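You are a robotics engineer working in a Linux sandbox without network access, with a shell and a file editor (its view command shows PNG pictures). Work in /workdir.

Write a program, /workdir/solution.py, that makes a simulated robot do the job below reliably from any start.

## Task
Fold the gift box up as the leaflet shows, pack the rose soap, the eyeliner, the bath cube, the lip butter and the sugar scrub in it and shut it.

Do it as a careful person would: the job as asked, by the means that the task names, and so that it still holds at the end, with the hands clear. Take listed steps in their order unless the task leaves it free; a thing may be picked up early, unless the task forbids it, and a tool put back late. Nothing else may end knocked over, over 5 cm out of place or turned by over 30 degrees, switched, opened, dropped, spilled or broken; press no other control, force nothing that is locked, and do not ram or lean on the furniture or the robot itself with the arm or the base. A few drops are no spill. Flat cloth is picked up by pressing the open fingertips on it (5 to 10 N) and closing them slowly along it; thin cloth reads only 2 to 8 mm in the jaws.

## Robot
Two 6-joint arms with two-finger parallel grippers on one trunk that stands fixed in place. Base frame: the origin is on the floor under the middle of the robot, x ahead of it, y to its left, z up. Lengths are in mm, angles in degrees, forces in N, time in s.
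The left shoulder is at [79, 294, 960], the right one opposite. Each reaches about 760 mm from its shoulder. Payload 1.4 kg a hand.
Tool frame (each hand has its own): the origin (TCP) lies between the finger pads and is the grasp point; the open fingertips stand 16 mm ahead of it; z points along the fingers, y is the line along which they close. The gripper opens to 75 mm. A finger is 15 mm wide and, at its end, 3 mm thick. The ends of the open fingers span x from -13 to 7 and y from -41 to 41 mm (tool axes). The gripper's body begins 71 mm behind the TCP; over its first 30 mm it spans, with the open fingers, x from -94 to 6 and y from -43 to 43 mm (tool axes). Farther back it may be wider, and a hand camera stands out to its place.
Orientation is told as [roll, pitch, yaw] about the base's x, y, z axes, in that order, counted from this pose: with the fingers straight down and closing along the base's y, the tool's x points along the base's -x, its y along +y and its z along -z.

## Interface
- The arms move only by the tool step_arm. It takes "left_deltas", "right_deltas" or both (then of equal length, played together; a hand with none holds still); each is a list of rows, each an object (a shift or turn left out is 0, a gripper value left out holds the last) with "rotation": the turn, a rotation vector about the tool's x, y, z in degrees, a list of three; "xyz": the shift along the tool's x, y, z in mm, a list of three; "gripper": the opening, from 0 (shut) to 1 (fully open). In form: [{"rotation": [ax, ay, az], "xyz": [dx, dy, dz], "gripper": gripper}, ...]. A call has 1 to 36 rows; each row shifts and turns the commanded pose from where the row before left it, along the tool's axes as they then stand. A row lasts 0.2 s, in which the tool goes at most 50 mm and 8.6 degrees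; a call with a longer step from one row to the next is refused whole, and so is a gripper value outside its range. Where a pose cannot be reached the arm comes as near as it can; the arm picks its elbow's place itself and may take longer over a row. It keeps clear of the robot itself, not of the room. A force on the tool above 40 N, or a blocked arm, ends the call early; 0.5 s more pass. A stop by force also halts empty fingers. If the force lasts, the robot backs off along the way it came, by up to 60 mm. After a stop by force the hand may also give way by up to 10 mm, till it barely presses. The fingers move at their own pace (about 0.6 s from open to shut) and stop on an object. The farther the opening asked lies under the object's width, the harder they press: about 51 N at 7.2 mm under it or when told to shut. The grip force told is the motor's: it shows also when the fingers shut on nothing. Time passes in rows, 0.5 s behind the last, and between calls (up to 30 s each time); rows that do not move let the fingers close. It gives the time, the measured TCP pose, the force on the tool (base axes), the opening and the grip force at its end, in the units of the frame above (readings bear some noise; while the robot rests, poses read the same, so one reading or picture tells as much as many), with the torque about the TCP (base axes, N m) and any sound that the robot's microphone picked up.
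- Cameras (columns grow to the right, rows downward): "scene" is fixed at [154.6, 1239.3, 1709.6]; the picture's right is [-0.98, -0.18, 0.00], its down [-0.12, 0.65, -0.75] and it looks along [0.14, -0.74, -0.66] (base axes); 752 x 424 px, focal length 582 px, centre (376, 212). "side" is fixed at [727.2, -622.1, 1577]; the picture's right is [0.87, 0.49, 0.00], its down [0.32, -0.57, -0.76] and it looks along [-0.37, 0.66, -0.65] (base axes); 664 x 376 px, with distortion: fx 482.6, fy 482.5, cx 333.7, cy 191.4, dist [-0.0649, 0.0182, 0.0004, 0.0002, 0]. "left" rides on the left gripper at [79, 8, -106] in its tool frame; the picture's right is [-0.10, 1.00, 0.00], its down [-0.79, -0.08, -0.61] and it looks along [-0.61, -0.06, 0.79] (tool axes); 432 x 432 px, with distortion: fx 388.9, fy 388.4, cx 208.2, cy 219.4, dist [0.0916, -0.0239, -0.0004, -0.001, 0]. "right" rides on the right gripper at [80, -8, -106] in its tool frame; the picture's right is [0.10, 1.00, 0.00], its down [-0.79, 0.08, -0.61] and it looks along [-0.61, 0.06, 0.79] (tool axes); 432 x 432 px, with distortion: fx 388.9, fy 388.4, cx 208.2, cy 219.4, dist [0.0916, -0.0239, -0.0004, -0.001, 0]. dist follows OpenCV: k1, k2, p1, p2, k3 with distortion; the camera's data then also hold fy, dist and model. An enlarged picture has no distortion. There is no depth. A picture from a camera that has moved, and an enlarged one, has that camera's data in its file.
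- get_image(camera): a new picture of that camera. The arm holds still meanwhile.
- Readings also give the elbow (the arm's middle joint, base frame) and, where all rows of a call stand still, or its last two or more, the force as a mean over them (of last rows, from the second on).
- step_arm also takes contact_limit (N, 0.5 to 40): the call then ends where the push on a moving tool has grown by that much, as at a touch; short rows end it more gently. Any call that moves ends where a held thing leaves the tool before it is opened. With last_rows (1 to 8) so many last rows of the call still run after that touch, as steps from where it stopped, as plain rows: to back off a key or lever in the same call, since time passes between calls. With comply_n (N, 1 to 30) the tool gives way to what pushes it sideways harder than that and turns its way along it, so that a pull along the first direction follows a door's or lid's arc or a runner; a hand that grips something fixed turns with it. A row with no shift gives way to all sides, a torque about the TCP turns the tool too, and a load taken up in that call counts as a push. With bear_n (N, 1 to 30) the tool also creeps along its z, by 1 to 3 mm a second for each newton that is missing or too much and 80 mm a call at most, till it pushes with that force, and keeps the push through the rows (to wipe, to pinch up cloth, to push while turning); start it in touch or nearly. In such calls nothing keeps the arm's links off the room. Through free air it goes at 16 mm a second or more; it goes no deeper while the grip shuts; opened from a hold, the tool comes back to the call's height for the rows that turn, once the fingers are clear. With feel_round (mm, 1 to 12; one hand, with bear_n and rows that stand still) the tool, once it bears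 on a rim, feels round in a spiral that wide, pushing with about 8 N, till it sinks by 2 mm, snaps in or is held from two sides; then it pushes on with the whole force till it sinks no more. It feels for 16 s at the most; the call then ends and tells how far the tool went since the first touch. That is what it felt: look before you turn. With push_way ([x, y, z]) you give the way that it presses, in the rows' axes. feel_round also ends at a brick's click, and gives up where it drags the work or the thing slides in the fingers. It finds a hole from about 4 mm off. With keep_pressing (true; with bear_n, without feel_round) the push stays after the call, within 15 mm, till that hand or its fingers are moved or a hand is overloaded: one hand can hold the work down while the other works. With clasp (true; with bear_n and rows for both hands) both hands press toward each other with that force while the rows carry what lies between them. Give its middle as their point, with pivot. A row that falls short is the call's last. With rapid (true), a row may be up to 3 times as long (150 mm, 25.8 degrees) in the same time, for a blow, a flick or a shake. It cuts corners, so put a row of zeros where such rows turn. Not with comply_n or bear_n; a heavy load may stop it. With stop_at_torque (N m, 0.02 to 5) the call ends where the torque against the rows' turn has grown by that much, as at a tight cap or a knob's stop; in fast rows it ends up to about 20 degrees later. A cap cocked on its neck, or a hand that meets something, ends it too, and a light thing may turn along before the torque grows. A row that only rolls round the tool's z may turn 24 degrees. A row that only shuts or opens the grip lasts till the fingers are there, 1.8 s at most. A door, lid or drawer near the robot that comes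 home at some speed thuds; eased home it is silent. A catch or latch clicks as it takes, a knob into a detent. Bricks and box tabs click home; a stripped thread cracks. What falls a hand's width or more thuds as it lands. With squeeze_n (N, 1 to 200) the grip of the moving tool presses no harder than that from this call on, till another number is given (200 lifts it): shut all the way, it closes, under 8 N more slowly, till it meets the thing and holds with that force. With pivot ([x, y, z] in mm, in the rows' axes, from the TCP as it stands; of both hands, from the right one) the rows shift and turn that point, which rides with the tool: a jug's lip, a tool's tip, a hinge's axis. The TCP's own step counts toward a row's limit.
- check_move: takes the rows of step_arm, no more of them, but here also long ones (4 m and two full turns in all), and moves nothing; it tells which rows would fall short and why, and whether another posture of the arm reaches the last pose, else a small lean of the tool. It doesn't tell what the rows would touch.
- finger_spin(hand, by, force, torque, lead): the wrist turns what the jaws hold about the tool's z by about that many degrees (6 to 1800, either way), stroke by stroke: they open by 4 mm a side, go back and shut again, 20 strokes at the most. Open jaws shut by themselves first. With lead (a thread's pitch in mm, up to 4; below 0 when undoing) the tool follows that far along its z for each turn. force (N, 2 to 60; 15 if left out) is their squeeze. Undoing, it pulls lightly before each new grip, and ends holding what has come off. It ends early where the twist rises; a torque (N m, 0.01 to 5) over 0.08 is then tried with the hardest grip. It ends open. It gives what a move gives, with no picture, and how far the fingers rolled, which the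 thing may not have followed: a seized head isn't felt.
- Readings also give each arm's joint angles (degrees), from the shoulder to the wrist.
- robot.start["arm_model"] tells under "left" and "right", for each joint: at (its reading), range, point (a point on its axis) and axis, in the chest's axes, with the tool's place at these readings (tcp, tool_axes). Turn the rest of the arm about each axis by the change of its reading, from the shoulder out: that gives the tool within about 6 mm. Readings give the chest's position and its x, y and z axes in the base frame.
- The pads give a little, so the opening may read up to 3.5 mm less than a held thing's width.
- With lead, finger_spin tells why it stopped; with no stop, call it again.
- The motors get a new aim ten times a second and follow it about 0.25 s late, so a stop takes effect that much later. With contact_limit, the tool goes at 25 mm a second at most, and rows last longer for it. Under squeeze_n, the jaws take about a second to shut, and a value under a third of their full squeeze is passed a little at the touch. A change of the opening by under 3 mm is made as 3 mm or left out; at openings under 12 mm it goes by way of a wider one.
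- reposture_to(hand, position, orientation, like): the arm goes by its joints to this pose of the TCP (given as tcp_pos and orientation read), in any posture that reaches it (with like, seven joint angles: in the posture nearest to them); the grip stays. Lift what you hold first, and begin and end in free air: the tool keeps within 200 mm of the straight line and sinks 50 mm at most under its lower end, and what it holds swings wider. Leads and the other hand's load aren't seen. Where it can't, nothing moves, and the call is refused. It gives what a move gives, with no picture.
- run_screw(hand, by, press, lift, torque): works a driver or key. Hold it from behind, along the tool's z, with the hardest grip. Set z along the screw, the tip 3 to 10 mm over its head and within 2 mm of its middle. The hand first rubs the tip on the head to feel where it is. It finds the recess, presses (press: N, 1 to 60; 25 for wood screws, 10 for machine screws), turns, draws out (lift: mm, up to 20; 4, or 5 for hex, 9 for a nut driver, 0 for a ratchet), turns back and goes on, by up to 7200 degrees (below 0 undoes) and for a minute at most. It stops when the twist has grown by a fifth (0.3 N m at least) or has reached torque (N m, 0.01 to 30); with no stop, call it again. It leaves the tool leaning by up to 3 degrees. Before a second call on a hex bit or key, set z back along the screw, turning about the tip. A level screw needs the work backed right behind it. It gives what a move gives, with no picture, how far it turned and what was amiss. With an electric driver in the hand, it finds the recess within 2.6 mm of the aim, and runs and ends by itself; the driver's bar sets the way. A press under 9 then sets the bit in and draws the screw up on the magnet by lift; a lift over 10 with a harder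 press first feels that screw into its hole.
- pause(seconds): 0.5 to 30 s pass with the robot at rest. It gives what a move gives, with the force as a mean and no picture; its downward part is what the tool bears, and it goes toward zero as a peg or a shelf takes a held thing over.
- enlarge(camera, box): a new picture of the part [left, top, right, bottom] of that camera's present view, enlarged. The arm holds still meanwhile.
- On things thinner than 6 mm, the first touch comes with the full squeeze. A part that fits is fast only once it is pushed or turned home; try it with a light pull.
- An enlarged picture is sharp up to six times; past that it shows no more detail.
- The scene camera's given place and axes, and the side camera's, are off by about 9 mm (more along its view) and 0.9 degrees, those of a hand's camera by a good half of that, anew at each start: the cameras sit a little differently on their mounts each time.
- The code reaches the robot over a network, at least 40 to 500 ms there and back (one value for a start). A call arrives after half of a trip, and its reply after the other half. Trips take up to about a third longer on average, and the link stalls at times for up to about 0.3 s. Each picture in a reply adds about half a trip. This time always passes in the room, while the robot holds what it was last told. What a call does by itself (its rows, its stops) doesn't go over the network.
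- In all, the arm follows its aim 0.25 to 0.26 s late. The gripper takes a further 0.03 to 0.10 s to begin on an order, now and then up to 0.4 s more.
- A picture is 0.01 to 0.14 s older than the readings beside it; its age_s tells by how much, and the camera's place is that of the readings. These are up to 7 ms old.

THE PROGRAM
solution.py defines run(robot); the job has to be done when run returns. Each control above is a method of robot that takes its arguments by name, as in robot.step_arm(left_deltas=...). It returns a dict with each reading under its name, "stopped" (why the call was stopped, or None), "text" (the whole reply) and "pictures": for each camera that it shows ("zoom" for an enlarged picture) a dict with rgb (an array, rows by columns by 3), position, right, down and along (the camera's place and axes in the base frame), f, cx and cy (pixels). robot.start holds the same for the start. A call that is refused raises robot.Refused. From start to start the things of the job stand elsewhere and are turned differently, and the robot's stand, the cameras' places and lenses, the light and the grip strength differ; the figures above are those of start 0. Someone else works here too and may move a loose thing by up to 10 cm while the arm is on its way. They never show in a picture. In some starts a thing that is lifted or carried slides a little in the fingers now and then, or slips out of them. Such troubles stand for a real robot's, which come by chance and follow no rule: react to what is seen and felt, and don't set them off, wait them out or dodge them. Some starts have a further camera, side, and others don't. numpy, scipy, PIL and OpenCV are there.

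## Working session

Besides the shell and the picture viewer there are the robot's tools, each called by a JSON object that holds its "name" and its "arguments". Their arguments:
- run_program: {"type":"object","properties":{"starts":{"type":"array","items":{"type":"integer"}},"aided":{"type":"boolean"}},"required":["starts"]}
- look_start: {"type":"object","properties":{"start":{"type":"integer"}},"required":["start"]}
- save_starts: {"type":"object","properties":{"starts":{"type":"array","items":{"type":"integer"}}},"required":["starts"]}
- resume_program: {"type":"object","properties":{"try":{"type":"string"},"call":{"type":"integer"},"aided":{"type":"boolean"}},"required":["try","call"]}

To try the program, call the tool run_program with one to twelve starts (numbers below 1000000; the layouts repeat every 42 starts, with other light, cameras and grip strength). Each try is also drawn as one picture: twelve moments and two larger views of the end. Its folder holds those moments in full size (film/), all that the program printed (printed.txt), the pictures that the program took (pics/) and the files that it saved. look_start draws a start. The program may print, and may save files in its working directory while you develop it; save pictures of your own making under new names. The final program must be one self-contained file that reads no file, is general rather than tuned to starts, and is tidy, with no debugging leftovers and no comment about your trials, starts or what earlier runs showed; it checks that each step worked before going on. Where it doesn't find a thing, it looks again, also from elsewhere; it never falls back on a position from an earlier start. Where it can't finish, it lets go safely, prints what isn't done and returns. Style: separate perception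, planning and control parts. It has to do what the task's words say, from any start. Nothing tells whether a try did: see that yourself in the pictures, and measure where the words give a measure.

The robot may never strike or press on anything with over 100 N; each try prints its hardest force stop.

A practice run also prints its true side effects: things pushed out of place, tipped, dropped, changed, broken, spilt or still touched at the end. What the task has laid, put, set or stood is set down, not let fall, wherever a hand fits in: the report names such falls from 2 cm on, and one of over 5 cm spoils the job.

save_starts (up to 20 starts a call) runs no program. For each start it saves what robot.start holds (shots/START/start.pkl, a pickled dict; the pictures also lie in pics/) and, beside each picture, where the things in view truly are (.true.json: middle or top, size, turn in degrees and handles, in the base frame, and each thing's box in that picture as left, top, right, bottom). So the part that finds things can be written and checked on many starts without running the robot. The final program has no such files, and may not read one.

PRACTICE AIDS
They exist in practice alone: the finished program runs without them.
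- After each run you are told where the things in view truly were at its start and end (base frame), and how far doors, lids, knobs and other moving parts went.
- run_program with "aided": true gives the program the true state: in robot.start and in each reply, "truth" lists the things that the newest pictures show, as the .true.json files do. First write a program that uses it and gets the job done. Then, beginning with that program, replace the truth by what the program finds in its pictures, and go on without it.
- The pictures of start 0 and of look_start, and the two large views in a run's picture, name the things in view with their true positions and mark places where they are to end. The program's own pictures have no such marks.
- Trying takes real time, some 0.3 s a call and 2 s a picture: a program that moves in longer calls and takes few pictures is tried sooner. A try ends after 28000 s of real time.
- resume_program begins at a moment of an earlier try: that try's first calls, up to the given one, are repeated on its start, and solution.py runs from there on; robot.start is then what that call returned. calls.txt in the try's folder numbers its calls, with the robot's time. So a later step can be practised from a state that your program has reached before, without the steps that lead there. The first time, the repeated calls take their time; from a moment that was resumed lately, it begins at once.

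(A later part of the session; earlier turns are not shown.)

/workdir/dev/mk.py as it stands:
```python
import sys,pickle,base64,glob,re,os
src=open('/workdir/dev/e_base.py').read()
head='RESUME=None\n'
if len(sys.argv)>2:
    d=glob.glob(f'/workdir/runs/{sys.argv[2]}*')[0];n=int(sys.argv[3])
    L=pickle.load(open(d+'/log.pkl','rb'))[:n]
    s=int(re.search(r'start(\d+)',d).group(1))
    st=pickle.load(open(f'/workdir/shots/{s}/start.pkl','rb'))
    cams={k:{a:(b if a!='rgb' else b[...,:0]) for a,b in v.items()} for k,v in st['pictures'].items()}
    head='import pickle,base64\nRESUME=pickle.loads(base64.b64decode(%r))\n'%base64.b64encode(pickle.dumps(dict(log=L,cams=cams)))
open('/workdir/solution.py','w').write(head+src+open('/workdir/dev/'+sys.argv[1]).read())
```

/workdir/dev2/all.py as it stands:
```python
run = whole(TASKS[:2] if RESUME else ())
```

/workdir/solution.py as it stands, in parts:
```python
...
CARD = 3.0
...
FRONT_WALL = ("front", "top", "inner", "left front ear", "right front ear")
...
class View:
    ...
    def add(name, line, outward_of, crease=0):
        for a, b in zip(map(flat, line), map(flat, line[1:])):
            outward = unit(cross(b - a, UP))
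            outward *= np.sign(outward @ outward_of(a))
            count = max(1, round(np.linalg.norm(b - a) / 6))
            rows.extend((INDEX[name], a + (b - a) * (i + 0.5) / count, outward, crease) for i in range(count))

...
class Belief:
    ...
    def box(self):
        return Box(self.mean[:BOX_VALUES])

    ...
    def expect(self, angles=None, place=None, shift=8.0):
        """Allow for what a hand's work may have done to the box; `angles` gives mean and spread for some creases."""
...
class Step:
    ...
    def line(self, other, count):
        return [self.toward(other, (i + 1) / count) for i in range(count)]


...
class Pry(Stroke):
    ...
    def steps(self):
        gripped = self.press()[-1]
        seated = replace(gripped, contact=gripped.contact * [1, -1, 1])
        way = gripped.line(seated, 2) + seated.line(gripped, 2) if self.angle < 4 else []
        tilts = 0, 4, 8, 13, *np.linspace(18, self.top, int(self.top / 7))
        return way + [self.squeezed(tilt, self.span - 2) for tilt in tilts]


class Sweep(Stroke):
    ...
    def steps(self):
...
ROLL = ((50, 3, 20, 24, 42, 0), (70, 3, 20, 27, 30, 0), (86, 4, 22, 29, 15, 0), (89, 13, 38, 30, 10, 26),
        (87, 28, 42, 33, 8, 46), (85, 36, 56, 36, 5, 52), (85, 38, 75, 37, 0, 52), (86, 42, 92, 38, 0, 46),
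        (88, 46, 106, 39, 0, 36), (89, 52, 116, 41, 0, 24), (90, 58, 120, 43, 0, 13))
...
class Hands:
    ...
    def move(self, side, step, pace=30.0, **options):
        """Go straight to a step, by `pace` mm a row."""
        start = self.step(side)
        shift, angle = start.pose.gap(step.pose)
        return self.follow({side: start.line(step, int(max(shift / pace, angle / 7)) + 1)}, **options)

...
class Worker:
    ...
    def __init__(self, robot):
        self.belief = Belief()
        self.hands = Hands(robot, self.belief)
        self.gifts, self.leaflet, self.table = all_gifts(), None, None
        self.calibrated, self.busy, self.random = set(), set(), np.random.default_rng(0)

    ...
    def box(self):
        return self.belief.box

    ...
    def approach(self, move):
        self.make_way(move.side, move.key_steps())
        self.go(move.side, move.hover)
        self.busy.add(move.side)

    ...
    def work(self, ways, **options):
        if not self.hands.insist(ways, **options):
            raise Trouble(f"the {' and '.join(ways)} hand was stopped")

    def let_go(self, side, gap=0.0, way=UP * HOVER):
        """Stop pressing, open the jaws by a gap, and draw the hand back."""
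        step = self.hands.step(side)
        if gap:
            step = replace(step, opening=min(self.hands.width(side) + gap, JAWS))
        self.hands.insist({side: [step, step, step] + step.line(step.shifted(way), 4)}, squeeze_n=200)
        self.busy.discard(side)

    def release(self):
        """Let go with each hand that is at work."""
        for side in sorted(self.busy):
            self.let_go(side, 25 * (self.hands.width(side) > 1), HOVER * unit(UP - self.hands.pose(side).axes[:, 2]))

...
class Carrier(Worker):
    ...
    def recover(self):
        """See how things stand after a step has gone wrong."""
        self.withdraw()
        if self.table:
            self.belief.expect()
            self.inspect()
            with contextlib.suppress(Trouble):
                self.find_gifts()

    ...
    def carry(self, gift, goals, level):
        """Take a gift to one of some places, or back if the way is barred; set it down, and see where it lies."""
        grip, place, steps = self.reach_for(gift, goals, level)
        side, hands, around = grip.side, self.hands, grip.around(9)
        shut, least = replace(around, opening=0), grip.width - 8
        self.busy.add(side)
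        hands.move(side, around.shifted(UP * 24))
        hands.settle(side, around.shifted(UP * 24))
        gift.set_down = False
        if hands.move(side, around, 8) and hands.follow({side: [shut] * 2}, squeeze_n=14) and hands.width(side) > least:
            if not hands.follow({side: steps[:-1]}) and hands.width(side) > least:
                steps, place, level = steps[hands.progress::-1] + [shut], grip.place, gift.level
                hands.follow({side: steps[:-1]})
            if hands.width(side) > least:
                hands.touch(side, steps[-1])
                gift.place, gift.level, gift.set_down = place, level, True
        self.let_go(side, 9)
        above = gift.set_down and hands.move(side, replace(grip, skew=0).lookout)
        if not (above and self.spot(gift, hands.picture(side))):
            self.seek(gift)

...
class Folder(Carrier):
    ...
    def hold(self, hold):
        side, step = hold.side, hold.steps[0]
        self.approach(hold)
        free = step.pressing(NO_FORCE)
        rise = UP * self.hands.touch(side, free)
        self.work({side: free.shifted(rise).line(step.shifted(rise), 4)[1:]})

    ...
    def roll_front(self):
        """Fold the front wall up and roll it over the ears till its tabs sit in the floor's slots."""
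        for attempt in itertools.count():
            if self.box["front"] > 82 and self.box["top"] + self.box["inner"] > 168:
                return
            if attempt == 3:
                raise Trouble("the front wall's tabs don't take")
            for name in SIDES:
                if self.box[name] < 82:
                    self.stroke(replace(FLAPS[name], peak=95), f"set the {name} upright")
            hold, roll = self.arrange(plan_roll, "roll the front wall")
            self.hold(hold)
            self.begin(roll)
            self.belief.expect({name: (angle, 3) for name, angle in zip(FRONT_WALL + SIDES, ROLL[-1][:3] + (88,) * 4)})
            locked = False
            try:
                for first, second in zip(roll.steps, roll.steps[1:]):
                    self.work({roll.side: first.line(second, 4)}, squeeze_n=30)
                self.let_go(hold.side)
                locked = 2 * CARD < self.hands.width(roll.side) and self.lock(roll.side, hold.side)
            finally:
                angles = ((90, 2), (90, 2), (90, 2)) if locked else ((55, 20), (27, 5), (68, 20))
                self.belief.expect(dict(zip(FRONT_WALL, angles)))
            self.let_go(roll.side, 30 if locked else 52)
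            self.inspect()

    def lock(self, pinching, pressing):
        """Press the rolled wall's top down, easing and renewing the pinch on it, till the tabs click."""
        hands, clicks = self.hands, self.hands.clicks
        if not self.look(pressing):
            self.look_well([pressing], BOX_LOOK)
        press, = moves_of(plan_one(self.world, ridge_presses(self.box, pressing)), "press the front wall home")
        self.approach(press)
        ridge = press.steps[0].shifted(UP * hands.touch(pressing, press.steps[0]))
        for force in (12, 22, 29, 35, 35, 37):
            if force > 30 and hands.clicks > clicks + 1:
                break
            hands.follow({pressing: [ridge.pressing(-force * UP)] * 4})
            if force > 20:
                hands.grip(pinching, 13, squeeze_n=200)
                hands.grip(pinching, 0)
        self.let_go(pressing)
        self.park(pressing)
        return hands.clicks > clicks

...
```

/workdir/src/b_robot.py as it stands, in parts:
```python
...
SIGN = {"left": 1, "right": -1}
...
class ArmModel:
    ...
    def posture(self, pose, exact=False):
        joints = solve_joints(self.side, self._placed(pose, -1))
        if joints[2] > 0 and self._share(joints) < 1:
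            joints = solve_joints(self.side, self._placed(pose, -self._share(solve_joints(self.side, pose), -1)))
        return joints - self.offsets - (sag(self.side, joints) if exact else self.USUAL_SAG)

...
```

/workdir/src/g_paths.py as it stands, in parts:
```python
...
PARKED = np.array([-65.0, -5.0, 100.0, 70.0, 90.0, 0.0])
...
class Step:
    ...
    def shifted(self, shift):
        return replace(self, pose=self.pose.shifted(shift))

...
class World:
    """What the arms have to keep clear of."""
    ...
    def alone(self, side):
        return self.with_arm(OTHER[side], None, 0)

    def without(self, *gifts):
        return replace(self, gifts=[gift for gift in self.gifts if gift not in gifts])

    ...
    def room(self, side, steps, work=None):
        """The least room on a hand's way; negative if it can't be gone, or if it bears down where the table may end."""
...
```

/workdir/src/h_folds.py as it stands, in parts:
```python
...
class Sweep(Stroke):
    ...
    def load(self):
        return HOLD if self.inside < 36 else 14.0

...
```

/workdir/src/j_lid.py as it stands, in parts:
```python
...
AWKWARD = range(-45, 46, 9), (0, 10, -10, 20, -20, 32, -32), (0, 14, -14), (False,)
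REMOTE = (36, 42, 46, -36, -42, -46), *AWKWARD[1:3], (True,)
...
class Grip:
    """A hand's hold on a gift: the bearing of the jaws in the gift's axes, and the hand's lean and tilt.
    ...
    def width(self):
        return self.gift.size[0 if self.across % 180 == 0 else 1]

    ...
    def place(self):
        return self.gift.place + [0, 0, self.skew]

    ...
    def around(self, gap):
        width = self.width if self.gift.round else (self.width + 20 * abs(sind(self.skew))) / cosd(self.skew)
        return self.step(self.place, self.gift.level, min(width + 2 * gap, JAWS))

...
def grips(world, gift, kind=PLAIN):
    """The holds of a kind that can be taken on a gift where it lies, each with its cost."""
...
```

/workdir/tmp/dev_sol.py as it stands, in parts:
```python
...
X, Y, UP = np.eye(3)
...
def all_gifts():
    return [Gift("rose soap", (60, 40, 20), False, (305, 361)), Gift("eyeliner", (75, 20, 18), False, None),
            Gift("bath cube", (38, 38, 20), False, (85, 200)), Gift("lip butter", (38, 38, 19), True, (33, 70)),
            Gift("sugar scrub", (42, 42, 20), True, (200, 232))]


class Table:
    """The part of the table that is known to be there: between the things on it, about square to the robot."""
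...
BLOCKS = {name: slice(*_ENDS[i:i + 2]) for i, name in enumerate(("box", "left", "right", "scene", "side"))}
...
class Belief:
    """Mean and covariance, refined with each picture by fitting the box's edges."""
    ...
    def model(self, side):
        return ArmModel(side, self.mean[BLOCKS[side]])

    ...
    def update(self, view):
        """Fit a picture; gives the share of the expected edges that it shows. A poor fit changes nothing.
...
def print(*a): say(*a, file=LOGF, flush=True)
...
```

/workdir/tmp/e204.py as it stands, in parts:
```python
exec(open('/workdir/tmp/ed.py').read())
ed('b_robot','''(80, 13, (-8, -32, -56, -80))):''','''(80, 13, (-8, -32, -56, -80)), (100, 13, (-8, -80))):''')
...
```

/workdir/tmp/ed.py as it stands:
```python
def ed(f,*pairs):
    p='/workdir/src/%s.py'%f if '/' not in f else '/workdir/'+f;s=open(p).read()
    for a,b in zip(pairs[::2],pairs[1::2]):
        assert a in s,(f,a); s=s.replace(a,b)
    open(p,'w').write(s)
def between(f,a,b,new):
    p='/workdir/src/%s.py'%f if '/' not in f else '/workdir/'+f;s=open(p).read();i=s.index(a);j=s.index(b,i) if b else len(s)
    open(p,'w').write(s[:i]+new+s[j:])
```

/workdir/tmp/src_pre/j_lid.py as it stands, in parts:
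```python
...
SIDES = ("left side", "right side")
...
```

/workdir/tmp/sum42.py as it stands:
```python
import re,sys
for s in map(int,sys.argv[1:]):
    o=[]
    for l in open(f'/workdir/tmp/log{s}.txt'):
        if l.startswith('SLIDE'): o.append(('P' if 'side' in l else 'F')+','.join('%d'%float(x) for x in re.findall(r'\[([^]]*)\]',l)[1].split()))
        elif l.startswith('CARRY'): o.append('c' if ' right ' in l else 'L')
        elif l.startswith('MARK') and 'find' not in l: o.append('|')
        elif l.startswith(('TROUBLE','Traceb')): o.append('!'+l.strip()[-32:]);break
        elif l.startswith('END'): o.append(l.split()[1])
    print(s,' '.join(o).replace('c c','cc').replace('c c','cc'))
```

```bash
cd /workdir; awk '/^MARK seat_front/,0' runs/063_start632/log.txt | grep "CARRY\|sight.*eye\|TROUBLE\|Not done\|folded" | cut -c1-140 | head -30; diff <(sed -n '/^PLAIN = /,/^def carry_way/p' runs/063_start632/solution.py) <(sed -n '/^PLAIN = /,/^def carry_way/p' src/j_lid.py) | head -30
python3 - <<'E'
exec(open('tmp/ed.py').read())
ed('m_job','self.calibrated, self.busy, self.random = set(), set(), ','self.calibrated, self.busy, self.random = set(), [], ',
'self.busy.add(move.side)','self.busy.append(move.side)','self.busy.add(side)','self.busy.append(side)','self.busy.discard(side)','self.busy.remove(side)',
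'''        """Let go with each hand that is at work."""
        for side in sorted(self.busy):''','''        """Let go with each hand that is at work; last with the one that came first, as it holds the box."""
        for side in self.busy[::-1]:''',
'''        if self.table:
            self.belief.expect()
''','''        if self.table:
            self.belief.expect(shift=25)
''')
between('m_job','''            self.belief.expect({name: (angle, 3) for name, angle in zip(FRONT_WALL + SIDES''','''            self.let_go(roll.side, 30 if''','''            locked, sprung = False, ((45, 20), (4, 5), (35, 20))
            try:
                for first, second in zip(roll.steps, roll.steps[1:]):
                    self.work({roll.side: first.line(second, 4)}, squeeze_n=30)
                sprung = (53, 20), (31, 5), (73, 20)
                self.let_go(hold.side)
                locked = 2 * CARD < self.hands.width(roll.side) and self.lock(roll.side, hold.side)
            finally:
                self.belief.expect(dict(zip(FRONT_WALL, [(90, 2)] * 3 if locked else sprung)))
''')
ed('m_job','''        hands, clicks = self.hands, self.hands.clicks
''','''        hands, clicks = self.hands, self.hands.clicks
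        self.belief.expect({name: (angle, 3) for name, angle in zip(FRONT_WALL + SIDES, ROLL[-1][:3] + (88,) * 4)})
''')
E
for s in 599 600 601 603 604 605 607 608; do awk '/^FORCED roll/,/^MARK roll_front/' runs/068_start$s/log.txt | grep "SEEN" | head -1 | cut -c1-150; done
```

```text
CARRY 655 rose soap right 90 15 [ 576 -220  -22] [427  -4   0]
CARRY 673 bath cube right 90 15 [ 423 -169  -90] [489  -4   0]
CARRY 690 lip butter right 180 0 [ 422 -236    0] [425 -51   0]
CARRY 701 sugar scrub right 120 30 [ 602 -120    0] [484 -50  60]
TROUBLE 716 the eyeliner can't be laid in the box
  sight #722 scene eye 0.55 [ 325 -386   77] err [-375 -288  -88] tilt 0 z740
  sight #724 right eye 0.51 [ 292 -298  -90] err [-409 -200  -76] tilt 0 z740
  sight #726 right eye 0.61 [ 256 -223   84] err [-444 -125  -81] tilt 0 z740
  sight #728 right eye 1.06 [ 702 -101  -14] err [ 1 -3  0] tilt 0 z740
  sight #730 right eye 1.08 [ 703 -100  -14] err [ 2 -2  0] tilt 0 z740
CARRY 730 eyeliner right 90 45 [ 703 -100  -14] [ 560 -190   45]
  sight #743 right eye 0.68 [ 559 -182   43] err [ 2  3 -1] tilt 0 z740
  sight #744 scene eye 0.53 [ 326 -384   76] err [-231 -198   31] tilt 0 z740
  sight #746 right eye 0.35 [ 382 -339  -53] err [-175 -153   81] tilt 0 z740
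  sight #748 right eye 1.16 [ 559 -188   43] err [ 2 -2 -1] tilt 0 z740
  sight #751 right eye 1.06 [ 559 -188   45] err [ 2 -2  0] tilt 0 z740
CARRY 751 eyeliner right 90 15 [ 559 -188   45] [456 -87   0]
  sight #764 right eye 1.14 [459 -87   1] err [1 0 0] tilt 0 z743
The box is folded, packed and shut.
SEEN n3 367,139,0 fro=47(-3) inn=32(-20) lbe=83 lfe=86 ls=83 rbe=83 rfe=84(+5) rs=82 top=23(+23)
SEEN n3 386,290,18 fro=49 inn=41(-14) lbe=80 lfe=87 ls=84 rbe=83 rfe=86(+4) rs=85 top=25(+17)
SEEN n3 391,225,-3 fro=26 lbe=86 lfe=91 ls=83 rbe=80 rfe=85 rs=84 top=22(+19)
SEEN n7 390,218,-7 fro=48 inn=8(-19) lbe=83 lfe=86 ls=85 rbe=80 rfe=86 rs=83 top=23(+20)
SEEN n9 400,233,-5 fro=46 lbe=90 lfe=86 ls=83 rbe=80 rfe=83 rs=84 top=25(+22)
SEEN n9 411,230,-6 fro=45 lbe=87 lfe=85 ls=84 rbe=87 rfe=85 rs=85 top=26(+23)
SEEN n7 406,200,-3 fro=36(-2) lbe=87 lfe=91 ls=84 rbe=84 rfe=85 rs=86 top=22(+21)
SEEN n3 393,138,-1 fro=49 inn=38(-11) lbe=88 lfe=89 ls=85 rbe=80 rfe=89 rs=88 top=20(+13)
```

```bash
cd /workdir; sed -n '/^class World/,/def route/p' src/g_paths.py; sed -n '/^def joint_room/,/^def [a-z_]*(/p' src/b_robot.py; grep -n "JOINT_LOW, JOINT_HIGH\|^JOINT_" src/b_robot.py; cat > tmp/t139.py <<'E'
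exec(open('/workdir/tmp/dv.py').read())
M=[pickle.loads(m) for m in pickle.load(open('runs/063_start632/dev.pkl','rb'))['marks'].values()]
R=[m for m in M if m['tag']=='seat_front'][-1]; B=Belief(); B.mean=R['mean']; T=Table.__new__(Table); T.reaches=R['table']
gifts=all_gifts()
for g,x in zip(gifts,R['gifts']): vars(g).update(copy.deepcopy(x))
e=gifts[1]; print(e.place,R['job']['leaflet'],B.mean[BLOCKS['right']][:11])
W=World(B.box,R['job']['leaflet'],[e],{k:B.model(k) for k in SIGN},{k:PARKED for k in SIGN},{k:75 for k in SIGN},{k:0 for k in SIGN},T)
p0=e.place.copy()
if __name__=='__main__':
  for dx in (-12,-6,-3,0,5,10,15):
    e.place=p0+[dx,0,0]; G=grips(W,e,REMOTE); print(dx,len(grips(W,e,AWKWARD)),len(G),[(g.across,g.lean,g.skew,g.tilt) for _,g in G[:5]])
  e.place=p0
  for lean in (42,46,50,54,58):
    g=Grip('right',e,90,lean,32,0,True); st=g.around(9)
    print(lean,[(W.posture('right',s),'%.1f'%W.without(e).alone('right').room('right',[s],('base',))) for s in (st,st.shifted(UP*35))])
E
python3 tmp/t139.py
```

```text
class World:
    """What the arms have to keep clear of."""
    box: Box
    leaflet: np.ndarray
    gifts: list
    models: dict
    postures: dict
    openings: dict
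    doubts: dict
    table: Table = None

    def with_arm(self, side, posture, opening):
        return replace(self, postures={**self.postures, side: posture}, openings={**self.openings, side: opening})

    def alone(self, side):
        return self.with_arm(OTHER[side], None, 0)

    def without(self, *gifts):
        return replace(self, gifts=[gift for gift in self.gifts if gift not in gifts])

    def beyond_things(self, point):
        return min(self.box.distances(point[None]).min(), beyond_leaflet(point, self.leaflet) - 20,
                   *[gift.distance(point) for gift in self.gifts])

    def rooms(self, side, postures, opening, work=None):
        """The room between an arm and each panel or other thing, beyond the margins: things x postures.

        `work` names the panels that the fingers of a working hand may touch; they may touch the table, too.
        """
        postures, free = np.atleast_2d(postures), work is None
        centres = self.models[side].spheres(postures, opening)
        radii = RADII + self.doubts[side]
        panels = np.full((len(NAMES), *centres.shape[:2]), 100.0)
        low = centres[..., 2] - radii < self.box.corners()[:, 2].max() + 60
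        touched = np.outer(np.isin(NAMES, work or ()), np.broadcast_to(FINGERS, low.shape)[low])
        panels[:, low] = np.where(touched, 100, self.box.distances(centres[low]))
        room = [*panels - (10 if free else 2),
                centres[..., 2] - TABLE_Z - (28 if free else np.where(FINGERS, -np.inf, 5)),
                beyond_leaflet(centres, self.leaflet) - 20,
                np.where(UPPER_ARM, np.inf, beyond_trunk(centres) - 5)]
        room += [gift.distance(centres) - (10 if free else 3) for gift in self.gifts]
        if self.postures[OTHER[side]] is not None:
            other = self.models[OTHER[side]].spheres(self.postures[OTHER[side]], self.openings[OTHER[side]])
            room.append(between_arms(centres, other))
        own = np.linalg.norm(centres[:, HAND, None] - centres[:, None, UPPER_ARM], axis=-1)
        own -= RADII[HAND, None] + RADII[UPPER_ARM]
        return np.vstack([(room - radii).min(2), own.min((1, 2)) - 15, 2 * (joint_room(postures) - 3)])

    def clearance(self, side, postures, opening, work=None):
        return self.rooms(side, postures, opening, work).min(0)

    def room(self, side, steps, work=None):
        """The least room on a hand's way; negative if it can't be gone, or if it bears down where the table may end."""
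        model, openings, postures = self.models[side], [step.opening for step in steps], []
        for step in steps:
            postures.append(model.posture(step.pose))
            if joint_room(postures[-1]) < 3:
                return 2 * (joint_room(postures[-1]) - 3)
        aims = np.array([posture + model.give(posture, step.force, step.contact)
                         for posture, step in zip(postures, steps)])
        trunk = beyond_trunk(arm_spheres(side, aims, openings)[:, ~UPPER_ARM]) - RADII[~UPPER_ARM]
        table = [32 - self.table.beyond(step.pose.at(step.contact)) for step in steps if step.force[2] < -8]
        things = self.clearance(side, postures, openings, work)
        return min(things.min(), trunk.min() - 10, 2 * joint_room(aims).min() - 2, *table)

    def spheres(self, side, steps):
        model = self.models[side]
        return model.spheres(np.array([model.posture(step.pose) for step in steps]), [step.opening for step in steps])

    def swept(self, moves):
        return [centres for move in moves for centres in self.spheres(move.side, move.key_steps())]

    def effort(self, side, posture):
        """How far an arm has to turn its joints to get to a posture."""
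        return np.abs((posture - self.postures[side]) * JOINT_COST).max()

    def posture(self, side, step):
        return self.models[side].posture(step.pose)

    def stiffness(self, side, step):
        return self.models[side].stiffness(self.posture(side, step))

    def route(self, side, goal, opening):
def joint_room(joints):
    """How far the tightest joint is from its limit."""
    return np.minimum(joints - JOINT_LOW, JOINT_HIGH - joints).min(-1)


def _spheres():
13:JOINT_LOW = np.array([-148.0, -88.0, 22.0, -88.0, 2.0, -118.0])
14:JOINT_HIGH = np.array([173.0, 118.0, 175.0, 88.0, 178.0, 118.0])
15:JOINT_POINTS = np.array([[60, 0, -40.9], [80, 0, 0], [80, 0, 264], [325, 0, 324], [399, 0, 363.5], [434.3, 0, 324]])
16:JOINT_AXES = {side: np.array([[0, 0, -s], Y, Y, Y, [0, 0, s], [-s, 0, 0]], float) for side, s in SIGN.items()}
89:    return np.minimum(joints - JOINT_LOW, JOINT_HIGH - joints).min(-1)
[701.2 -96.  -15.5] [734.4 193.8  15. ] [-3.7 -4.5  2.1 -0.1 -0.8  0.  -0.2 -0.  -1.9  0.7  0.6]
-12 0 1 [(90, 36, 32, 14)]
-6 0 1 [(90, 36, 32, 14)]
-3 0 0 []
0 1 0 []
5 0 0 []
10 0 0 []
15 0 0 []
42 [(array([18.2, 73. , 47.7, 19.1, 90.3,  0.9]), '-9.0'), (array([18.2, 69.6, 46.5, 23.8, 90.2,  0.9]), '-0.8')]
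46 [(array([18.2, 69.5, 57.5,  9. , 90.4,  0.9]), '-8.4'), (array([18.2, 65.6, 56.9, 13.4, 90.4,  0.9]), '-5.8')]
50 [(array([18.3, 67.2, 65. , -0.3, 90.5,  0.8]), '-8.1'), (array([18.3, 62.9, 64.9,  4.1, 90.5,  0.8]), '-7.3')]
54 [(array([18.3, 65.8, 71.1, -9. , 90.7,  0.8]), '-13.8'), (array([18.3, 61.2, 71.4, -4.7, 90.6,  0.8]), '-7.9')]
58 [(array([ 18.4,  65.1,  76.1, -17.3,  90.8,   0.7]), '-24.3'), (array([ 18.3,  60.2,  76.8, -13.1,  90.8,   0.7]), '-8.0')]
```

```bash
cd /workdir && ls src && wc -l src/*.py && python3 tmp/wrapl.py; cat dev2/mk.py; cat tmp/all42.sh; nproc
```

```text
a_geometry.py
b_robot.py
c_box.py
d_views.py
e_belief.py
f_things.py
g_paths.py
h_folds.py
i_pairs.py
j_lid.py
k_hands.py
m_job.py
   199 src/a_geometry.py
   190 src/b_robot.py
   245 src/c_box.py
   228 src/d_views.py
   256 src/e_belief.py
    98 src/f_things.py
   194 src/g_paths.py
   226 src/h_folds.py
   187 src/i_pairs.py
   471 src/j_lid.py
   176 src/k_hands.py
   563 src/m_job.py
  3033 total
import sys,pickle,glob
src=''.join(open(f).read() for f in sorted(glob.glob('/workdir/src/*.py')))
if len(sys.argv)>1:
    res=None
    if len(sys.argv)>2:
        d=[f'/workdir/runs/{sys.argv[2]}']
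        M=pickle.load(open(d[0]+'/dev.pkl','rb'))['marks'];n=int(sys.argv[3]);res=(n,M[n])
    src+=open('/workdir/dev2/harness.py').read()+'RESUME=%r\n'%(res,)+open('/workdir/dev2/common.py').read()+open('/workdir/dev2/'+sys.argv[1]).read()
open('/workdir/solution.py','w').write(src);compile(src,'s','exec')
cd /workdir; for s in "$@"; do echo $s; done | OMP_NUM_THREADS=1 xargs -P2 -I{} python3 tmp/fake.py {} q >/dev/null 2>&1
2
```

```bash
cd /workdir && cat src/m_job.py
```

```text
# ======================================================================================
# Control: looking and moving about
# ======================================================================================

FAINT_SIGHT, PLAIN_SIGHT = 0.45, 0.72
NEAR_LOOK, FAR_LOOK, BOX_LOOK = (210, 300), (260, 380), (220, 380)
PATCH = grid((0, 0, 0), (25, 25, 0), (25, 25, 1))


def moves_of(plan, work):
    if not plan.moves:
        raise Trouble(f"the hands find no room to {work}")
    return plan.moves


class Worker:
    """Keeps the picture of the table up to date, and brings the hands to where they work."""

    def __init__(self, robot):
        self.belief = Belief()
        self.hands = Hands(robot, self.belief)
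        self.gifts, self.leaflet, self.table = all_gifts(), None, None
        self.calibrated, self.busy, self.random = set(), [], np.random.default_rng(0)

    @property
    def box(self):
        return self.belief.box

    @property
    def idle(self):
        return [side for side in SIGN if side not in self.busy]

    @property
    def world(self):
        hands, gifts = self.hands, [gift for gift in self.gifts if gift.place is not None]
        models = {side: self.belief.model(side) for side in SIGN}
        doubts = {side: 0 if side in self.calibrated else 20 for side in SIGN}
        return World(self.box, self.leaflet, gifts, models, hands.postures(), dict(hands.jaws), doubts, self.table)

    def travel(self, side, posture, opening):
        for _ in range(3):
            path = self.world.route(side, posture, max(opening, self.hands.jaws[side]))
            if path and self.hands.travel(side, path, opening):
                return
            if not path and posture is not PARKED and OTHER[side] in self.idle:
                self.park(OTHER[side])
        raise Trouble(f"the {side} arm finds no free way")

    def park(self, side):
        self.travel(side, PARKED, self.hands.jaws[side])

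    def make_way(self, side, steps):
        """Park the other arm if it is idle and near some steps of this one."""
        world, other = self.world, OTHER[side]
        spheres = world.models[other].spheres(world.postures[other], JAWS)
        if other in self.idle and (between_arms(world.spheres(side, steps), spheres) - RADII).min() < 15:
            self.park(other)

    def go(self, side, step):
        self.make_way(side, [step])
        self.travel(side, self.belief.model(side).posture(step.pose, exact=True), step.opening)

    def approach(self, move):
        self.make_way(move.side, move.key_steps())
        self.go(move.side, move.hover)
        self.busy.append(move.side)

    def begin(self, move):
        self.approach(move)
        self.hands.settle(move.side, move.hover, 2.0)
        if not self.hands.move(move.side, move.steps[0]):
            raise Trouble(f"the {move.side} hand met something")

    def work(self, ways, **options):
        if not self.hands.insist(ways, **options):
            raise Trouble(f"the {' and '.join(ways)} hand was stopped")

    def let_go(self, side, gap=0.0, way=UP * HOVER):
        """Stop pressing, open the jaws by a gap, and draw the hand back."""
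        step = self.hands.step(side)
        if gap:
            step = replace(step, opening=min(self.hands.width(side) + gap, JAWS))
        self.hands.insist({side: [step, step, step] + step.line(step.shifted(way), 4)}, squeeze_n=200)
        self.busy.remove(side)

    def release(self):
        """Let go with each hand that is at work; last with the one that came first, as it holds the box."""
        for side in self.busy[::-1]:
            self.let_go(side, 25 * (self.hands.width(side) > 1), HOVER * unit(UP - self.hands.pose(side).axes[:, 2]))

    def withdraw(self):
        for side in SIGN:
            self.park(side)

    def look(self, name):
        """Fit the box to a new picture; tells whether it fits."""
        border = max(10 + 2 * self.belief.doubts()[0], 25)
        frame = None if name in SIGN else self.belief.camera(self.hands.samples[name]).frame(self.box.corners(), border)
        return self.belief.update(self.hands.picture(name, frame)) > GOOD_FIT

    def look_well(self, sides, distances, stretched=False):
        """Look at the box from where one of some hands learns most, if need be with a nearly stretched arm."""
        world, options = self.world, []
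        for side in sides:
            for posture in lookouts(world, side, self.box.corners(), distances, self.random):
                gain = self.belief.promise(self.hands.samples[side].moved({**world.postures, side: posture}))
                options.append((gain - 0.02 * world.effort(side, posture) - stretched * posture[2], side, posture))
        if not options:
            return False
        _, side, posture = max(options, key=lambda option: option[0])
        self.travel(side, posture, JAWS)
        return self.look(side)

    def look_down(self, point, distances):
        """A picture of a point and what is around it, from as steeply above as a hand can take it; or None."""
        world, options = self.world, []
        for side in self.idle:
            for posture in lookouts(world, side, [point], distances, self.random):
                eye = world.models[side].pose(posture).at(LENS[side])
                shown = np.mean(world.box.crossings(eye, point + PATCH).min(0) > 0)
                options.append((unit(eye - point)[2] + shown - 0.002 * world.effort(side, posture), side, posture))
        if not options:
            return None
        _, side, posture = max(options, key=lambda option: option[0])
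        self.travel(side, posture, JAWS)
        return self.hands.picture(side)

    def inspect(self):
        """Look at the box till its place and its creases are known. Creases that weren't worked on may stay hidden.

        Where a few pictures don't settle it, the search begins anew, wider and with the arms out of the way.
        """
        belief = self.belief
        worked, expected = belief.doubts()[3:] > 3, copy.deepcopy((belief.mean, belief.covariance))
        for attempt in range(12):
            if attempt % 4 == 0:
                self.look("scene")
            if (self.look_well(self.idle, BOX_LOOK) and belief.doubts()[:3].max() < 2
                    and (belief.doubts()[3:] * (worked | (attempt < 3))).max() < min(3 + attempt, DOUBT)):
                return belief.drop_doubts()
            if attempt % 4 == 3:
                belief.mean, belief.covariance = copy.deepcopy(expected)
                belief.expect(shift=min(8 * attempt, 45))
                self.withdraw()
        raise Trouble("the box can't be made out")

    def place_leaflet(self, views):
        """Take the leaflet's place from some pictures; tells how well they show it."""
        for view in views:
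            self.belief.mask(view)
        self.leaflet, score = find_leaflet([(view, self.belief.camera(view)) for view in views])
        return score

    def check_leaflet(self):
        """Place the leaflet exactly. Where the scene camera shows it poorly, a hand looks at its lower corners."""
        views = [self.hands.samples["scene"], self.hands.picture("scene")]
        if self.place_leaflet(views) < 0.8:
            views += filter(None, [self.look_down(corner, FAR_LOOK) for corner in put(LEAFLET[:2], self.leaflet)])
            if self.place_leaflet(views) < 0.3:
                raise Trouble("the leaflet can't be made out")

    def find_box(self):
        """Find the leaflet and the blank, and learn from the blank how the arms and cameras truly stand."""
        views = [self.hands.picture(name) for name in ("scene", "side", *SIGN) if name in self.hands.samples]
        if self.place_leaflet(views) < 0.12:
            raise Trouble("the leaflet can't be seen")
        for view in views:
            self.belief = self.hands.belief = Belief()
            self.calibrated.clear()
            if self.belief.find_blank(view) > 0.1 and self.belief.update(view) > GOOD_FIT + 0.1:
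                break
        else:
            raise Trouble("the blank can't be seen")
        for side in SIGN:
            if sum(self.look_well([side], (190, 330), stretched=look == 5) for look in range(6)) < 3:
                raise Trouble(f"the {side} camera can't make the blank out")
            self.calibrated.add(side)
            self.park(side)
        self.look("scene")
        self.check_leaflet()


# ======================================================================================
# Control: the gifts
# ======================================================================================

class Carrier(Worker):
    """Finds the gifts and carries them."""

    def sight(self, gift, view):
        self.belief.mask(view)
        return find_gift(view, self.belief.camera(view), gift, self.world)

    def spot(self, gift, view):
        """Take a gift's place from a picture if it plainly shows there."""
        score, place, level = self.sight(gift, view)
        if score > PLAIN_SIGHT:
            gift.found(place, level)
        return score > PLAIN_SIGHT

    def hints(self, gift, unseen):
        """Where to look for a gift, and from how far: where the scene camera shows it, where it lay, then all over."""
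        for last in (gift.place, None):
            score, place, _ = self.sight(gift, self.hands.picture("scene"))
            if score > FAINT_SIGHT:
                yield place, NEAR_LOOK
            if last is not None:
                yield last, NEAR_LOOK
            self.withdraw()
        while unseen:
            yield unseen.pop(0), FAR_LOOK

    def seek(self, gift):
        """Find a gift with a hand's camera. What shows off the point looked at gets a second look, from elsewhere."""
        unseen = search_points(self.box.at(0, -300) if gift.place is None else gift.middle, self.random)
        for point, first in self.hints(gift, unseen):
            for distances in (first, NEAR_LOOK):
                view = self.look_down(flat(point, TABLE_Z + 22), distances)
                if view is None:
                    break
                camera, (score, place, level) = self.belief.camera(view), self.sight(gift, view)
                unseen[:] = [spot for spot in unseen if not view.usable(camera, camera.project(spot + PATCH)).all()]
                if score < FAINT_SIGHT:
                    break
                if score > PLAIN_SIGHT and np.linalg.norm((place - point)[:2]) < 30:
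                    return gift.found(place, level)
                point = place
        raise Trouble(f"the {gift.name} can't be found")

    def find_gifts(self):
        """Find the gifts that aren't packed; the black one last, as the others may be taken for it."""
        for gift in sorted(self.gifts, key=lambda gift: gift.hues is None):
            if gift.level == TABLE_Z:
                self.seek(gift)
        self.table = self.table or Table(self.box, self.leaflet, self.gifts)

    def recover(self):
        """See how things stand after a step has gone wrong."""
        self.withdraw()
        if self.table:
            self.belief.expect(shift=25)
            self.inspect()
            with contextlib.suppress(Trouble):
                self.find_gifts()

    def reach_for(self, gift, goals, level):
        """Bring a hand over a gift, following it if it has been moved; gives the plan to carry it from there."""
        for attempt in range(6):
            plan = plan_carry(self.world, gift, goals, level)
            if plan is None:
                raise Trouble(f"the hands find no way to carry the {gift.name}")
            grip, before = plan[0], gift.place
            self.make_way(grip.side, plan[2])
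            self.go(grip.side, grip.lookout)
            seen = self.spot(gift, self.hands.picture(grip.side))
            if not seen:
                self.seek(gift)
            unmoved = np.abs(gift.place - before).max() < 10 + 6 * attempt
            if unmoved and (plan := best_carry(self.world, [(0, grip)], goals, level)):
                if not seen:
                    self.make_way(grip.side, plan[2])
                    self.go(grip.side, grip.lookout)
                return plan
        raise Trouble(f"the {gift.name} doesn't stay in its place")

    def carry(self, gift, goals, level):
        """Take a gift to one of some places, or back if the way is barred; set it down, and see where it lies."""
        grip, place, steps = self.reach_for(gift, goals, level)
        side, hands, around = grip.side, self.hands, grip.around(9)
        shut, least = replace(around, opening=0), grip.width - 8
        self.busy.append(side)
        hands.move(side, around.shifted(UP * 24))
        hands.settle(side, around.shifted(UP * 24))
        gift.set_down = False
        if hands.move(side, around, 8) and hands.follow({side: [shut] * 2}, squeeze_n=14) and hands.width(side) > least:
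            if not hands.follow({side: steps[:-1]}) and hands.width(side) > least:
                steps, place, level = steps[hands.progress::-1] + [shut], grip.place, gift.level
                hands.follow({side: steps[:-1]})
            if hands.width(side) > least:
                hands.touch(side, steps[-1])
                gift.place, gift.level, gift.set_down = place, level, True
        self.let_go(side, 9)
        above = gift.set_down and hands.move(side, replace(grip, skew=0).lookout)
        if not (above and self.spot(gift, hands.picture(side))):
            self.seek(gift)

    def clear(self, boxes, spheres):
        """Set the gifts aside that lie in the way of some work; gives those that have to stay."""
        for _ in range(2 * len(self.gifts)):
            errand = next_aside(self.world, in_the_way(self.gifts, boxes, spheres), boxes, spheres)
            if not errand:
                break
            self.carry(*errand)
        return in_the_way(self.gifts, boxes, spheres)

    def pack(self):
        """Lay each gift on its bed, where it is clear of the lid's flaps."""
        carries = dict.fromkeys(self.gifts, 0)
        while errand := next_to_pack(self.world, [gift for gift, count in carries.items()
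                                                  if count < 6 and not bedded(self.box, gift, 9 + 3 * count)]):
            carries[errand[0]] += 1
            self.carry(*errand)
        for gift in self.gifts:
            if gift.level == TABLE_Z:
                raise Trouble(f"the {gift.name} can't be laid in the box")


# ======================================================================================
# Control: the box
# ======================================================================================

class Folder(Carrier):
    """Folds the box and shuts it."""

    def arrange(self, planner, work):
        """Move the box, and the gifts in its way, till a planner finds good moves for some work; gives these."""
        fixed = []
        for attempt in range(6):
            world = self.world
            place, plan = best_place(world, planner, fixed)
            if place is None or attempt > 1 + len(fixed):
                crowded = planner(world)
                if crowded.moves and (attempt > 1 or crowded.cost < plan.cost + 8):
                    return crowded.moves
            spheres = world.swept(moves_of(plan, work))
            staying = self.clear([self.box] if place is None else slide(self.box, place), spheres)
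            if set(staying) - set(fixed):
                fixed = [gift for gift in self.gifts if gift in fixed + staying]
            elif place is not None:
                self.slide(*moves_of(plan_slide(self.world, place), "slide the box"))
        raise Trouble(f"the hands find no room to {work}")

    def slide(self, move):
        side, steps = move.side, move.steps
        if steps[0].force.any():
            self.approach(move)
            rise = UP * self.hands.touch(side, steps[0].pressing(NO_FORCE))
            steps = [step.shifted(rise) for step in [steps[0].pressing(steps[0].force * UP)] * 2 + steps]
        else:
            self.begin(move)
            steps = [replace(steps[0], opening=0)] * 2 + steps[1:]
        self.work({side: steps}, squeeze_n=15)
        self.let_go(side, 26)
        self.belief.expect(place=move.boxes[-1].place, shift=17)
        self.inspect()

    def hold(self, hold):
        side, step = hold.side, hold.steps[0]
        self.approach(hold)
        free = step.pressing(NO_FORCE)
        rise = UP * self.hands.touch(side, free)
        self.work({side: free.shifted(rise).line(step.shifted(rise), 4)[1:]})

    def stroke(self, flap, work, misses=0):
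        """Make one stroke at a flap, staying at its peak so that the crease sets, and see what it has done."""
        hands = self.hands
        stroke, = self.arrange(lambda world: plan_stroke(world, flap, misses), work)
        side = stroke.side
        self.approach(stroke)
        self.look(side)
        stroke = stroke.renewed(self.box)
        stroke = replace(stroke, hinge=stroke.hinge + UP * hands.touch(side, stroke.start))
        pressed = hands.insist({side: stroke.press()}, squeeze_n=7)
        if pressed and hands.insist({side: stroke.steps()}, squeeze_n=stroke.squeeze):
            hands.wait(stroke.seconds)
            hands.insist({side: stroke.release()})
            hands.insist({side: stroke.retreat()}, squeeze_n=200)
        else:
            here = hands.step(side)
            rise = (JAWS - here.opening) / 2 * abs(here.pose.axes[2, 1]) + 5
            opened, hover = (replace(step, opening=JAWS) for step in (here.shifted(UP * rise), stroke.hover))
            hands.insist({side: here.line(opened, 5) + opened.line(hover, 6)}, squeeze_n=200)
        self.busy.remove(side)
        self.belief.expect({flap.creases[-1]: stroke.outcome})
        self.inspect()
        return stroke

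    def fold(self, name, goal, least):
        """Bend a flap till it rests at its goal, or till more strokes would gain nothing."""
        flap, full_strokes, misses = FLAPS[name], 0, 0
        for _ in range(16):
            angle = flap.angle(self.box)
            if angle >= (goal if full_strokes < 3 else least):
                return
            full_strokes += self.stroke(flap, f"fold the {name} up", misses).peak == flap.peak
            misses += flap.angle(self.box) < angle + 3
        if flap.angle(self.box) < least:
            raise Trouble(f"the {name} doesn't stay up")

    def fold_sides(self):
        for name in sorted(SIDES, key=lambda name: plan_stroke(self.world, FLAPS[name]).cost):
            self.fold(name, 82, 76)

    def fold_ears(self):
        """Fold the ears in. The inner wall's edge is eased off the table first, as there is no room for it later."""
        if max(self.box[ear] for ear in EARS[2:]) < 20:
            self.fold("inner", 14, 10)
        for ear in EARS:
            for attempt in itertools.count():
                if self.box[ear] > 80 - 2.5 * attempt:
                    break
                if attempt == 4:
                    raise Trouble(f"the {ear} doesn't stay in")
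                self.push_ear(ear)

    def push_ear(self, ear):
        hold, push = self.arrange(lambda world: plan_ear(world, ear), f"fold the {ear} in")
        wall = PANELS[ear].parent
        self.hold(hold)
        self.begin(push)
        self.belief.expect({ear: (85, 20), wall: (self.box[wall] - 4, 3.5)})
        self.work({push.side: push.steps})
        self.hands.wait(2)
        self.work({push.side: [step.pressing(NO_FORCE) for step in push.steps[-2:-7:-1]]})
        self.let_go(push.side)
        self.let_go(hold.side)
        self.inspect()

    def roll_front(self):
        """Fold the front wall up and roll it over the ears till its tabs sit in the floor's slots."""
        for attempt in itertools.count():
            if self.box["front"] > 82 and self.box["top"] + self.box["inner"] > 168:
                return
            if attempt == 3:
                raise Trouble("the front wall's tabs don't take")
            for name in SIDES:
                if self.box[name] < 82:
                    self.stroke(replace(FLAPS[name], peak=95), f"set the {name} upright")
            hold, roll = self.arrange(plan_roll, "roll the front wall")
            self.hold(hold)
            self.begin(roll)
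            locked, sprung = False, ((45, 20), (4, 5), (35, 20))
            try:
                for first, second in zip(roll.steps, roll.steps[1:]):
                    self.work({roll.side: first.line(second, 4)}, squeeze_n=30)
                sprung = (53, 20), (31, 5), (73, 20)
                self.let_go(hold.side)
                locked = 2 * CARD < self.hands.width(roll.side) and self.lock(roll.side, hold.side)
            finally:
                self.belief.expect(dict(zip(FRONT_WALL, [(90, 2)] * 3 if locked else sprung)))
            self.let_go(roll.side, 30 if locked else 52)
            self.inspect()

    def lock(self, pinching, pressing):
        """Press the rolled wall's top down, easing and renewing the pinch on it, till the tabs click."""
        hands, clicks = self.hands, self.hands.clicks
        self.belief.expect({name: (angle, 3) for name, angle in zip(FRONT_WALL + SIDES, ROLL[-1][:3] + (88,) * 4)})
        if not self.look(pressing):
            self.look_well([pressing], BOX_LOOK)
        press, = moves_of(plan_one(self.world, ridge_presses(self.box, pressing)), "press the front wall home")
        self.approach(press)
        ridge = press.steps[0].shifted(UP * hands.touch(pressing, press.steps[0]))
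        for force in (12, 22, 29, 35, 35, 37):
            if force > 30 and hands.clicks > clicks + 1:
                break
            hands.follow({pressing: [ridge.pressing(-force * UP)] * 4})
            if force > 20:
                hands.grip(pinching, 13, squeeze_n=200)
                hands.grip(pinching, 0)
        self.let_go(pressing)
        self.park(pressing)
        return hands.clicks > clicks

    def fold_lid_flaps(self):
        for name in WINGS:
            self.fold(name, 83, 79)
        self.fold("tuck", 57, 42)

    def raise_back(self):
        """Lift the lid by its tuck, then push the back wall upright. An ear that stands out would jam it."""
        for attempt in itertools.count():
            for ear in EARS[:2]:
                if self.box[ear] < 76 and plan_ear(self.world, ear).moves:
                    self.push_ear(ear)
            box = self.box
            if box["back"] > 37 - 2 * attempt:
                return
            if attempt == 5:
                raise Trouble("the back wall doesn't stay up")
            if swing(box) < 14:
                hold, lift = self.arrange(plan_lift, "lift the lid")
                self.bend(hold, lift, {"back": (20, 8), "lid": (4, 8), "tuck": (box["tuck"] - 3, 4)})
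            else:
                hold, push = self.arrange(plan_back, "push the back wall up")
                self.bend(hold, push, {"back": (42, 8), "lid": (box["lid"] + 4, 10)})

    def bend(self, hold, move, outcome):
        self.hold(hold)
        self.begin(move)
        self.belief.expect(outcome)
        self.work({move.side: move.steps[:move.peak]}, squeeze_n=15)
        self.hands.wait(4)
        self.work({move.side: move.steps[move.peak:]})
        self.let_go(move.side, move.hover.opening, -60 * move.steps[-1].pose.axes[:, 2])
        self.let_go(hold.side)
        self.inspect()

    def seat_front(self):
        """Press the front wall home once more: by way of the ears and sides, the rising back wall levers it up."""
        presses = [press for side in SIGN for press in ridge_presses(self.box, side, (0, 40, -40))]
        for press in plan_one(self.world, presses).moves:
            self.approach(press)
            ridge = press.steps[0].shifted(UP * self.hands.touch(press.side, press.steps[0]))
            pressed = ridge.pressing(-34 * UP)
            self.hands.follow({press.side: ridge.line(pressed, 8) + [pressed] * 6})
            self.let_go(press.side)
            self.belief.expect()
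            self.inspect()

    def shut(self):
        """Push the lid over and down while the other hand holds the box and guides the tuck in; see that it stays."""
        for attempt in itertools.count():
            if swing(self.box) > 176:
                return
            if attempt == 3:
                raise Trouble("the lid doesn't stay shut")
            guide, push = self.arrange(plan_shut, "shut the lid")
            self.begin(guide)
            self.begin(push)
            self.belief.expect({"back": (55, 20), "lid": (40, 30), "tuck": (self.box["tuck"], 20)})
            for i in range(0, len(push.steps), 5):
                self.work({move.side: move.steps[i:i + 5] for move in (guide, push)})
            self.hands.wait(4)
            self.belief.expect({name: (90, 2) for name in ("back", "lid", "tuck") + WINGS})
            self.release()
            self.withdraw()
            self.hands.wait(30)
            self.inspect()


# ======================================================================================
# Control: the job
# ======================================================================================

def run(robot):
    folder = Folder(robot)
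    tasks = [("find the box", folder.find_box),
             ("find the gifts", folder.find_gifts),
             ("fold the sides up", folder.fold_sides),
             ("fold the ears in", folder.fold_ears),
             ("roll the front wall", folder.roll_front),
             ("fold the lid's flaps", folder.fold_lid_flaps),
             ("fold the back wall up", folder.raise_back),
             ("press the front wall home", folder.seat_front),
             ("pack the gifts", folder.pack),
             ("shut the lid", folder.shut),
             ("draw the hands back", folder.withdraw)]
    for done, (_, task) in enumerate(tasks):
        for attempt in range(4):
            try:
                if attempt:
                    folder.recover()
                task()
                break
            except (Trouble, robot.Refused) as trouble:
                reason = trouble
                folder.release()
        else:
            print(f"Not done: {', '.join(name for name, _ in tasks[done:])}. Reason: {reason}.")
            return
    print("The box is folded, packed and shut.")
```

```bash
cd /workdir && python3 dev2/mk.py all.py; cp solution.py tmp/dev_sol.py; python3 dev2/mk.py; time (SOL=/workdir/tmp/dev_sol.py timeout 540 bash tmp/all42.sh 505 506); python3 tmp/sum42.py 505 506
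```

```text
505 cc P495,180,20 | c P495,90,-20 | P475,180,0 | P475,90,0 P495,90,10 | P475,0,0 | | ccccc | | t968
506 P475,180,10 | c P475,0,-20 | P455,135,-10 | P455,90,0 | P455,0,10 | | cccccc | | t949
real	4m16.904s
user	6m52.627s
sys	0m0.989s
```

```bash
cd /workdir && cat tmp/sum42.py | head -30; ls -t tmp/fake* tmp/*505* 2>/dev/null | head; python3 -m pyflakes solution.py 2>&1 | head; grep -n "open(\|pickle\|truth\|RESUME" solution.py | head; wc -l solution.py; head -40 solution.py
```

```text
import re,sys
for s in map(int,sys.argv[1:]):
    o=[]
    for l in open(f'/workdir/tmp/log{s}.txt'):
        if l.startswith('SLIDE'): o.append(('P' if 'side' in l else 'F')+','.join('%d'%float(x) for x in re.findall(r'\[([^]]*)\]',l)[1].split()))
        elif l.startswith('CARRY'): o.append('c' if ' right ' in l else 'L')
        elif l.startswith('MARK') and 'find' not in l: o.append('|')
        elif l.startswith(('TROUBLE','Traceb')): o.append('!'+l.strip()[-32:]);break
        elif l.startswith('END'): o.append(l.split()[1])
    print(s,' '.join(o).replace('c c','cc').replace('c c','cc'))
tmp/dev505.pkl
tmp/log505.txt
tmp/fake.py
python3.13: No module named pyflakes
3033 solution.py
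"""Fold the gift box, pack the five gifts and shut it.

The file has five parts: geometry, models (robot and box), perception, planning and control.
Lengths are in mm, angles in degrees, forces in N.
"""
import contextlib
import copy
import itertools
import re
from dataclasses import dataclass, field, replace

import cv2
import numpy as np
from scipy import linalg, ndimage, spatial

# ======================================================================================
# Geometry
# ======================================================================================

X, Y, UP = np.eye(3)
TABLE_Z = 740.0


def unit(v):
    v = np.asarray(v, float)
    return v / np.linalg.norm(v, axis=-1, keepdims=True)


def cross(a, b):
    return np.array([a[1] * b[2] - a[2] * b[1], a[2] * b[0] - a[0] * b[2], a[0] * b[1] - a[1] * b[0]])


def sind(angle):
    return np.sin(np.radians(angle))


def cosd(angle):
    return np.cos(np.radians(angle))
```

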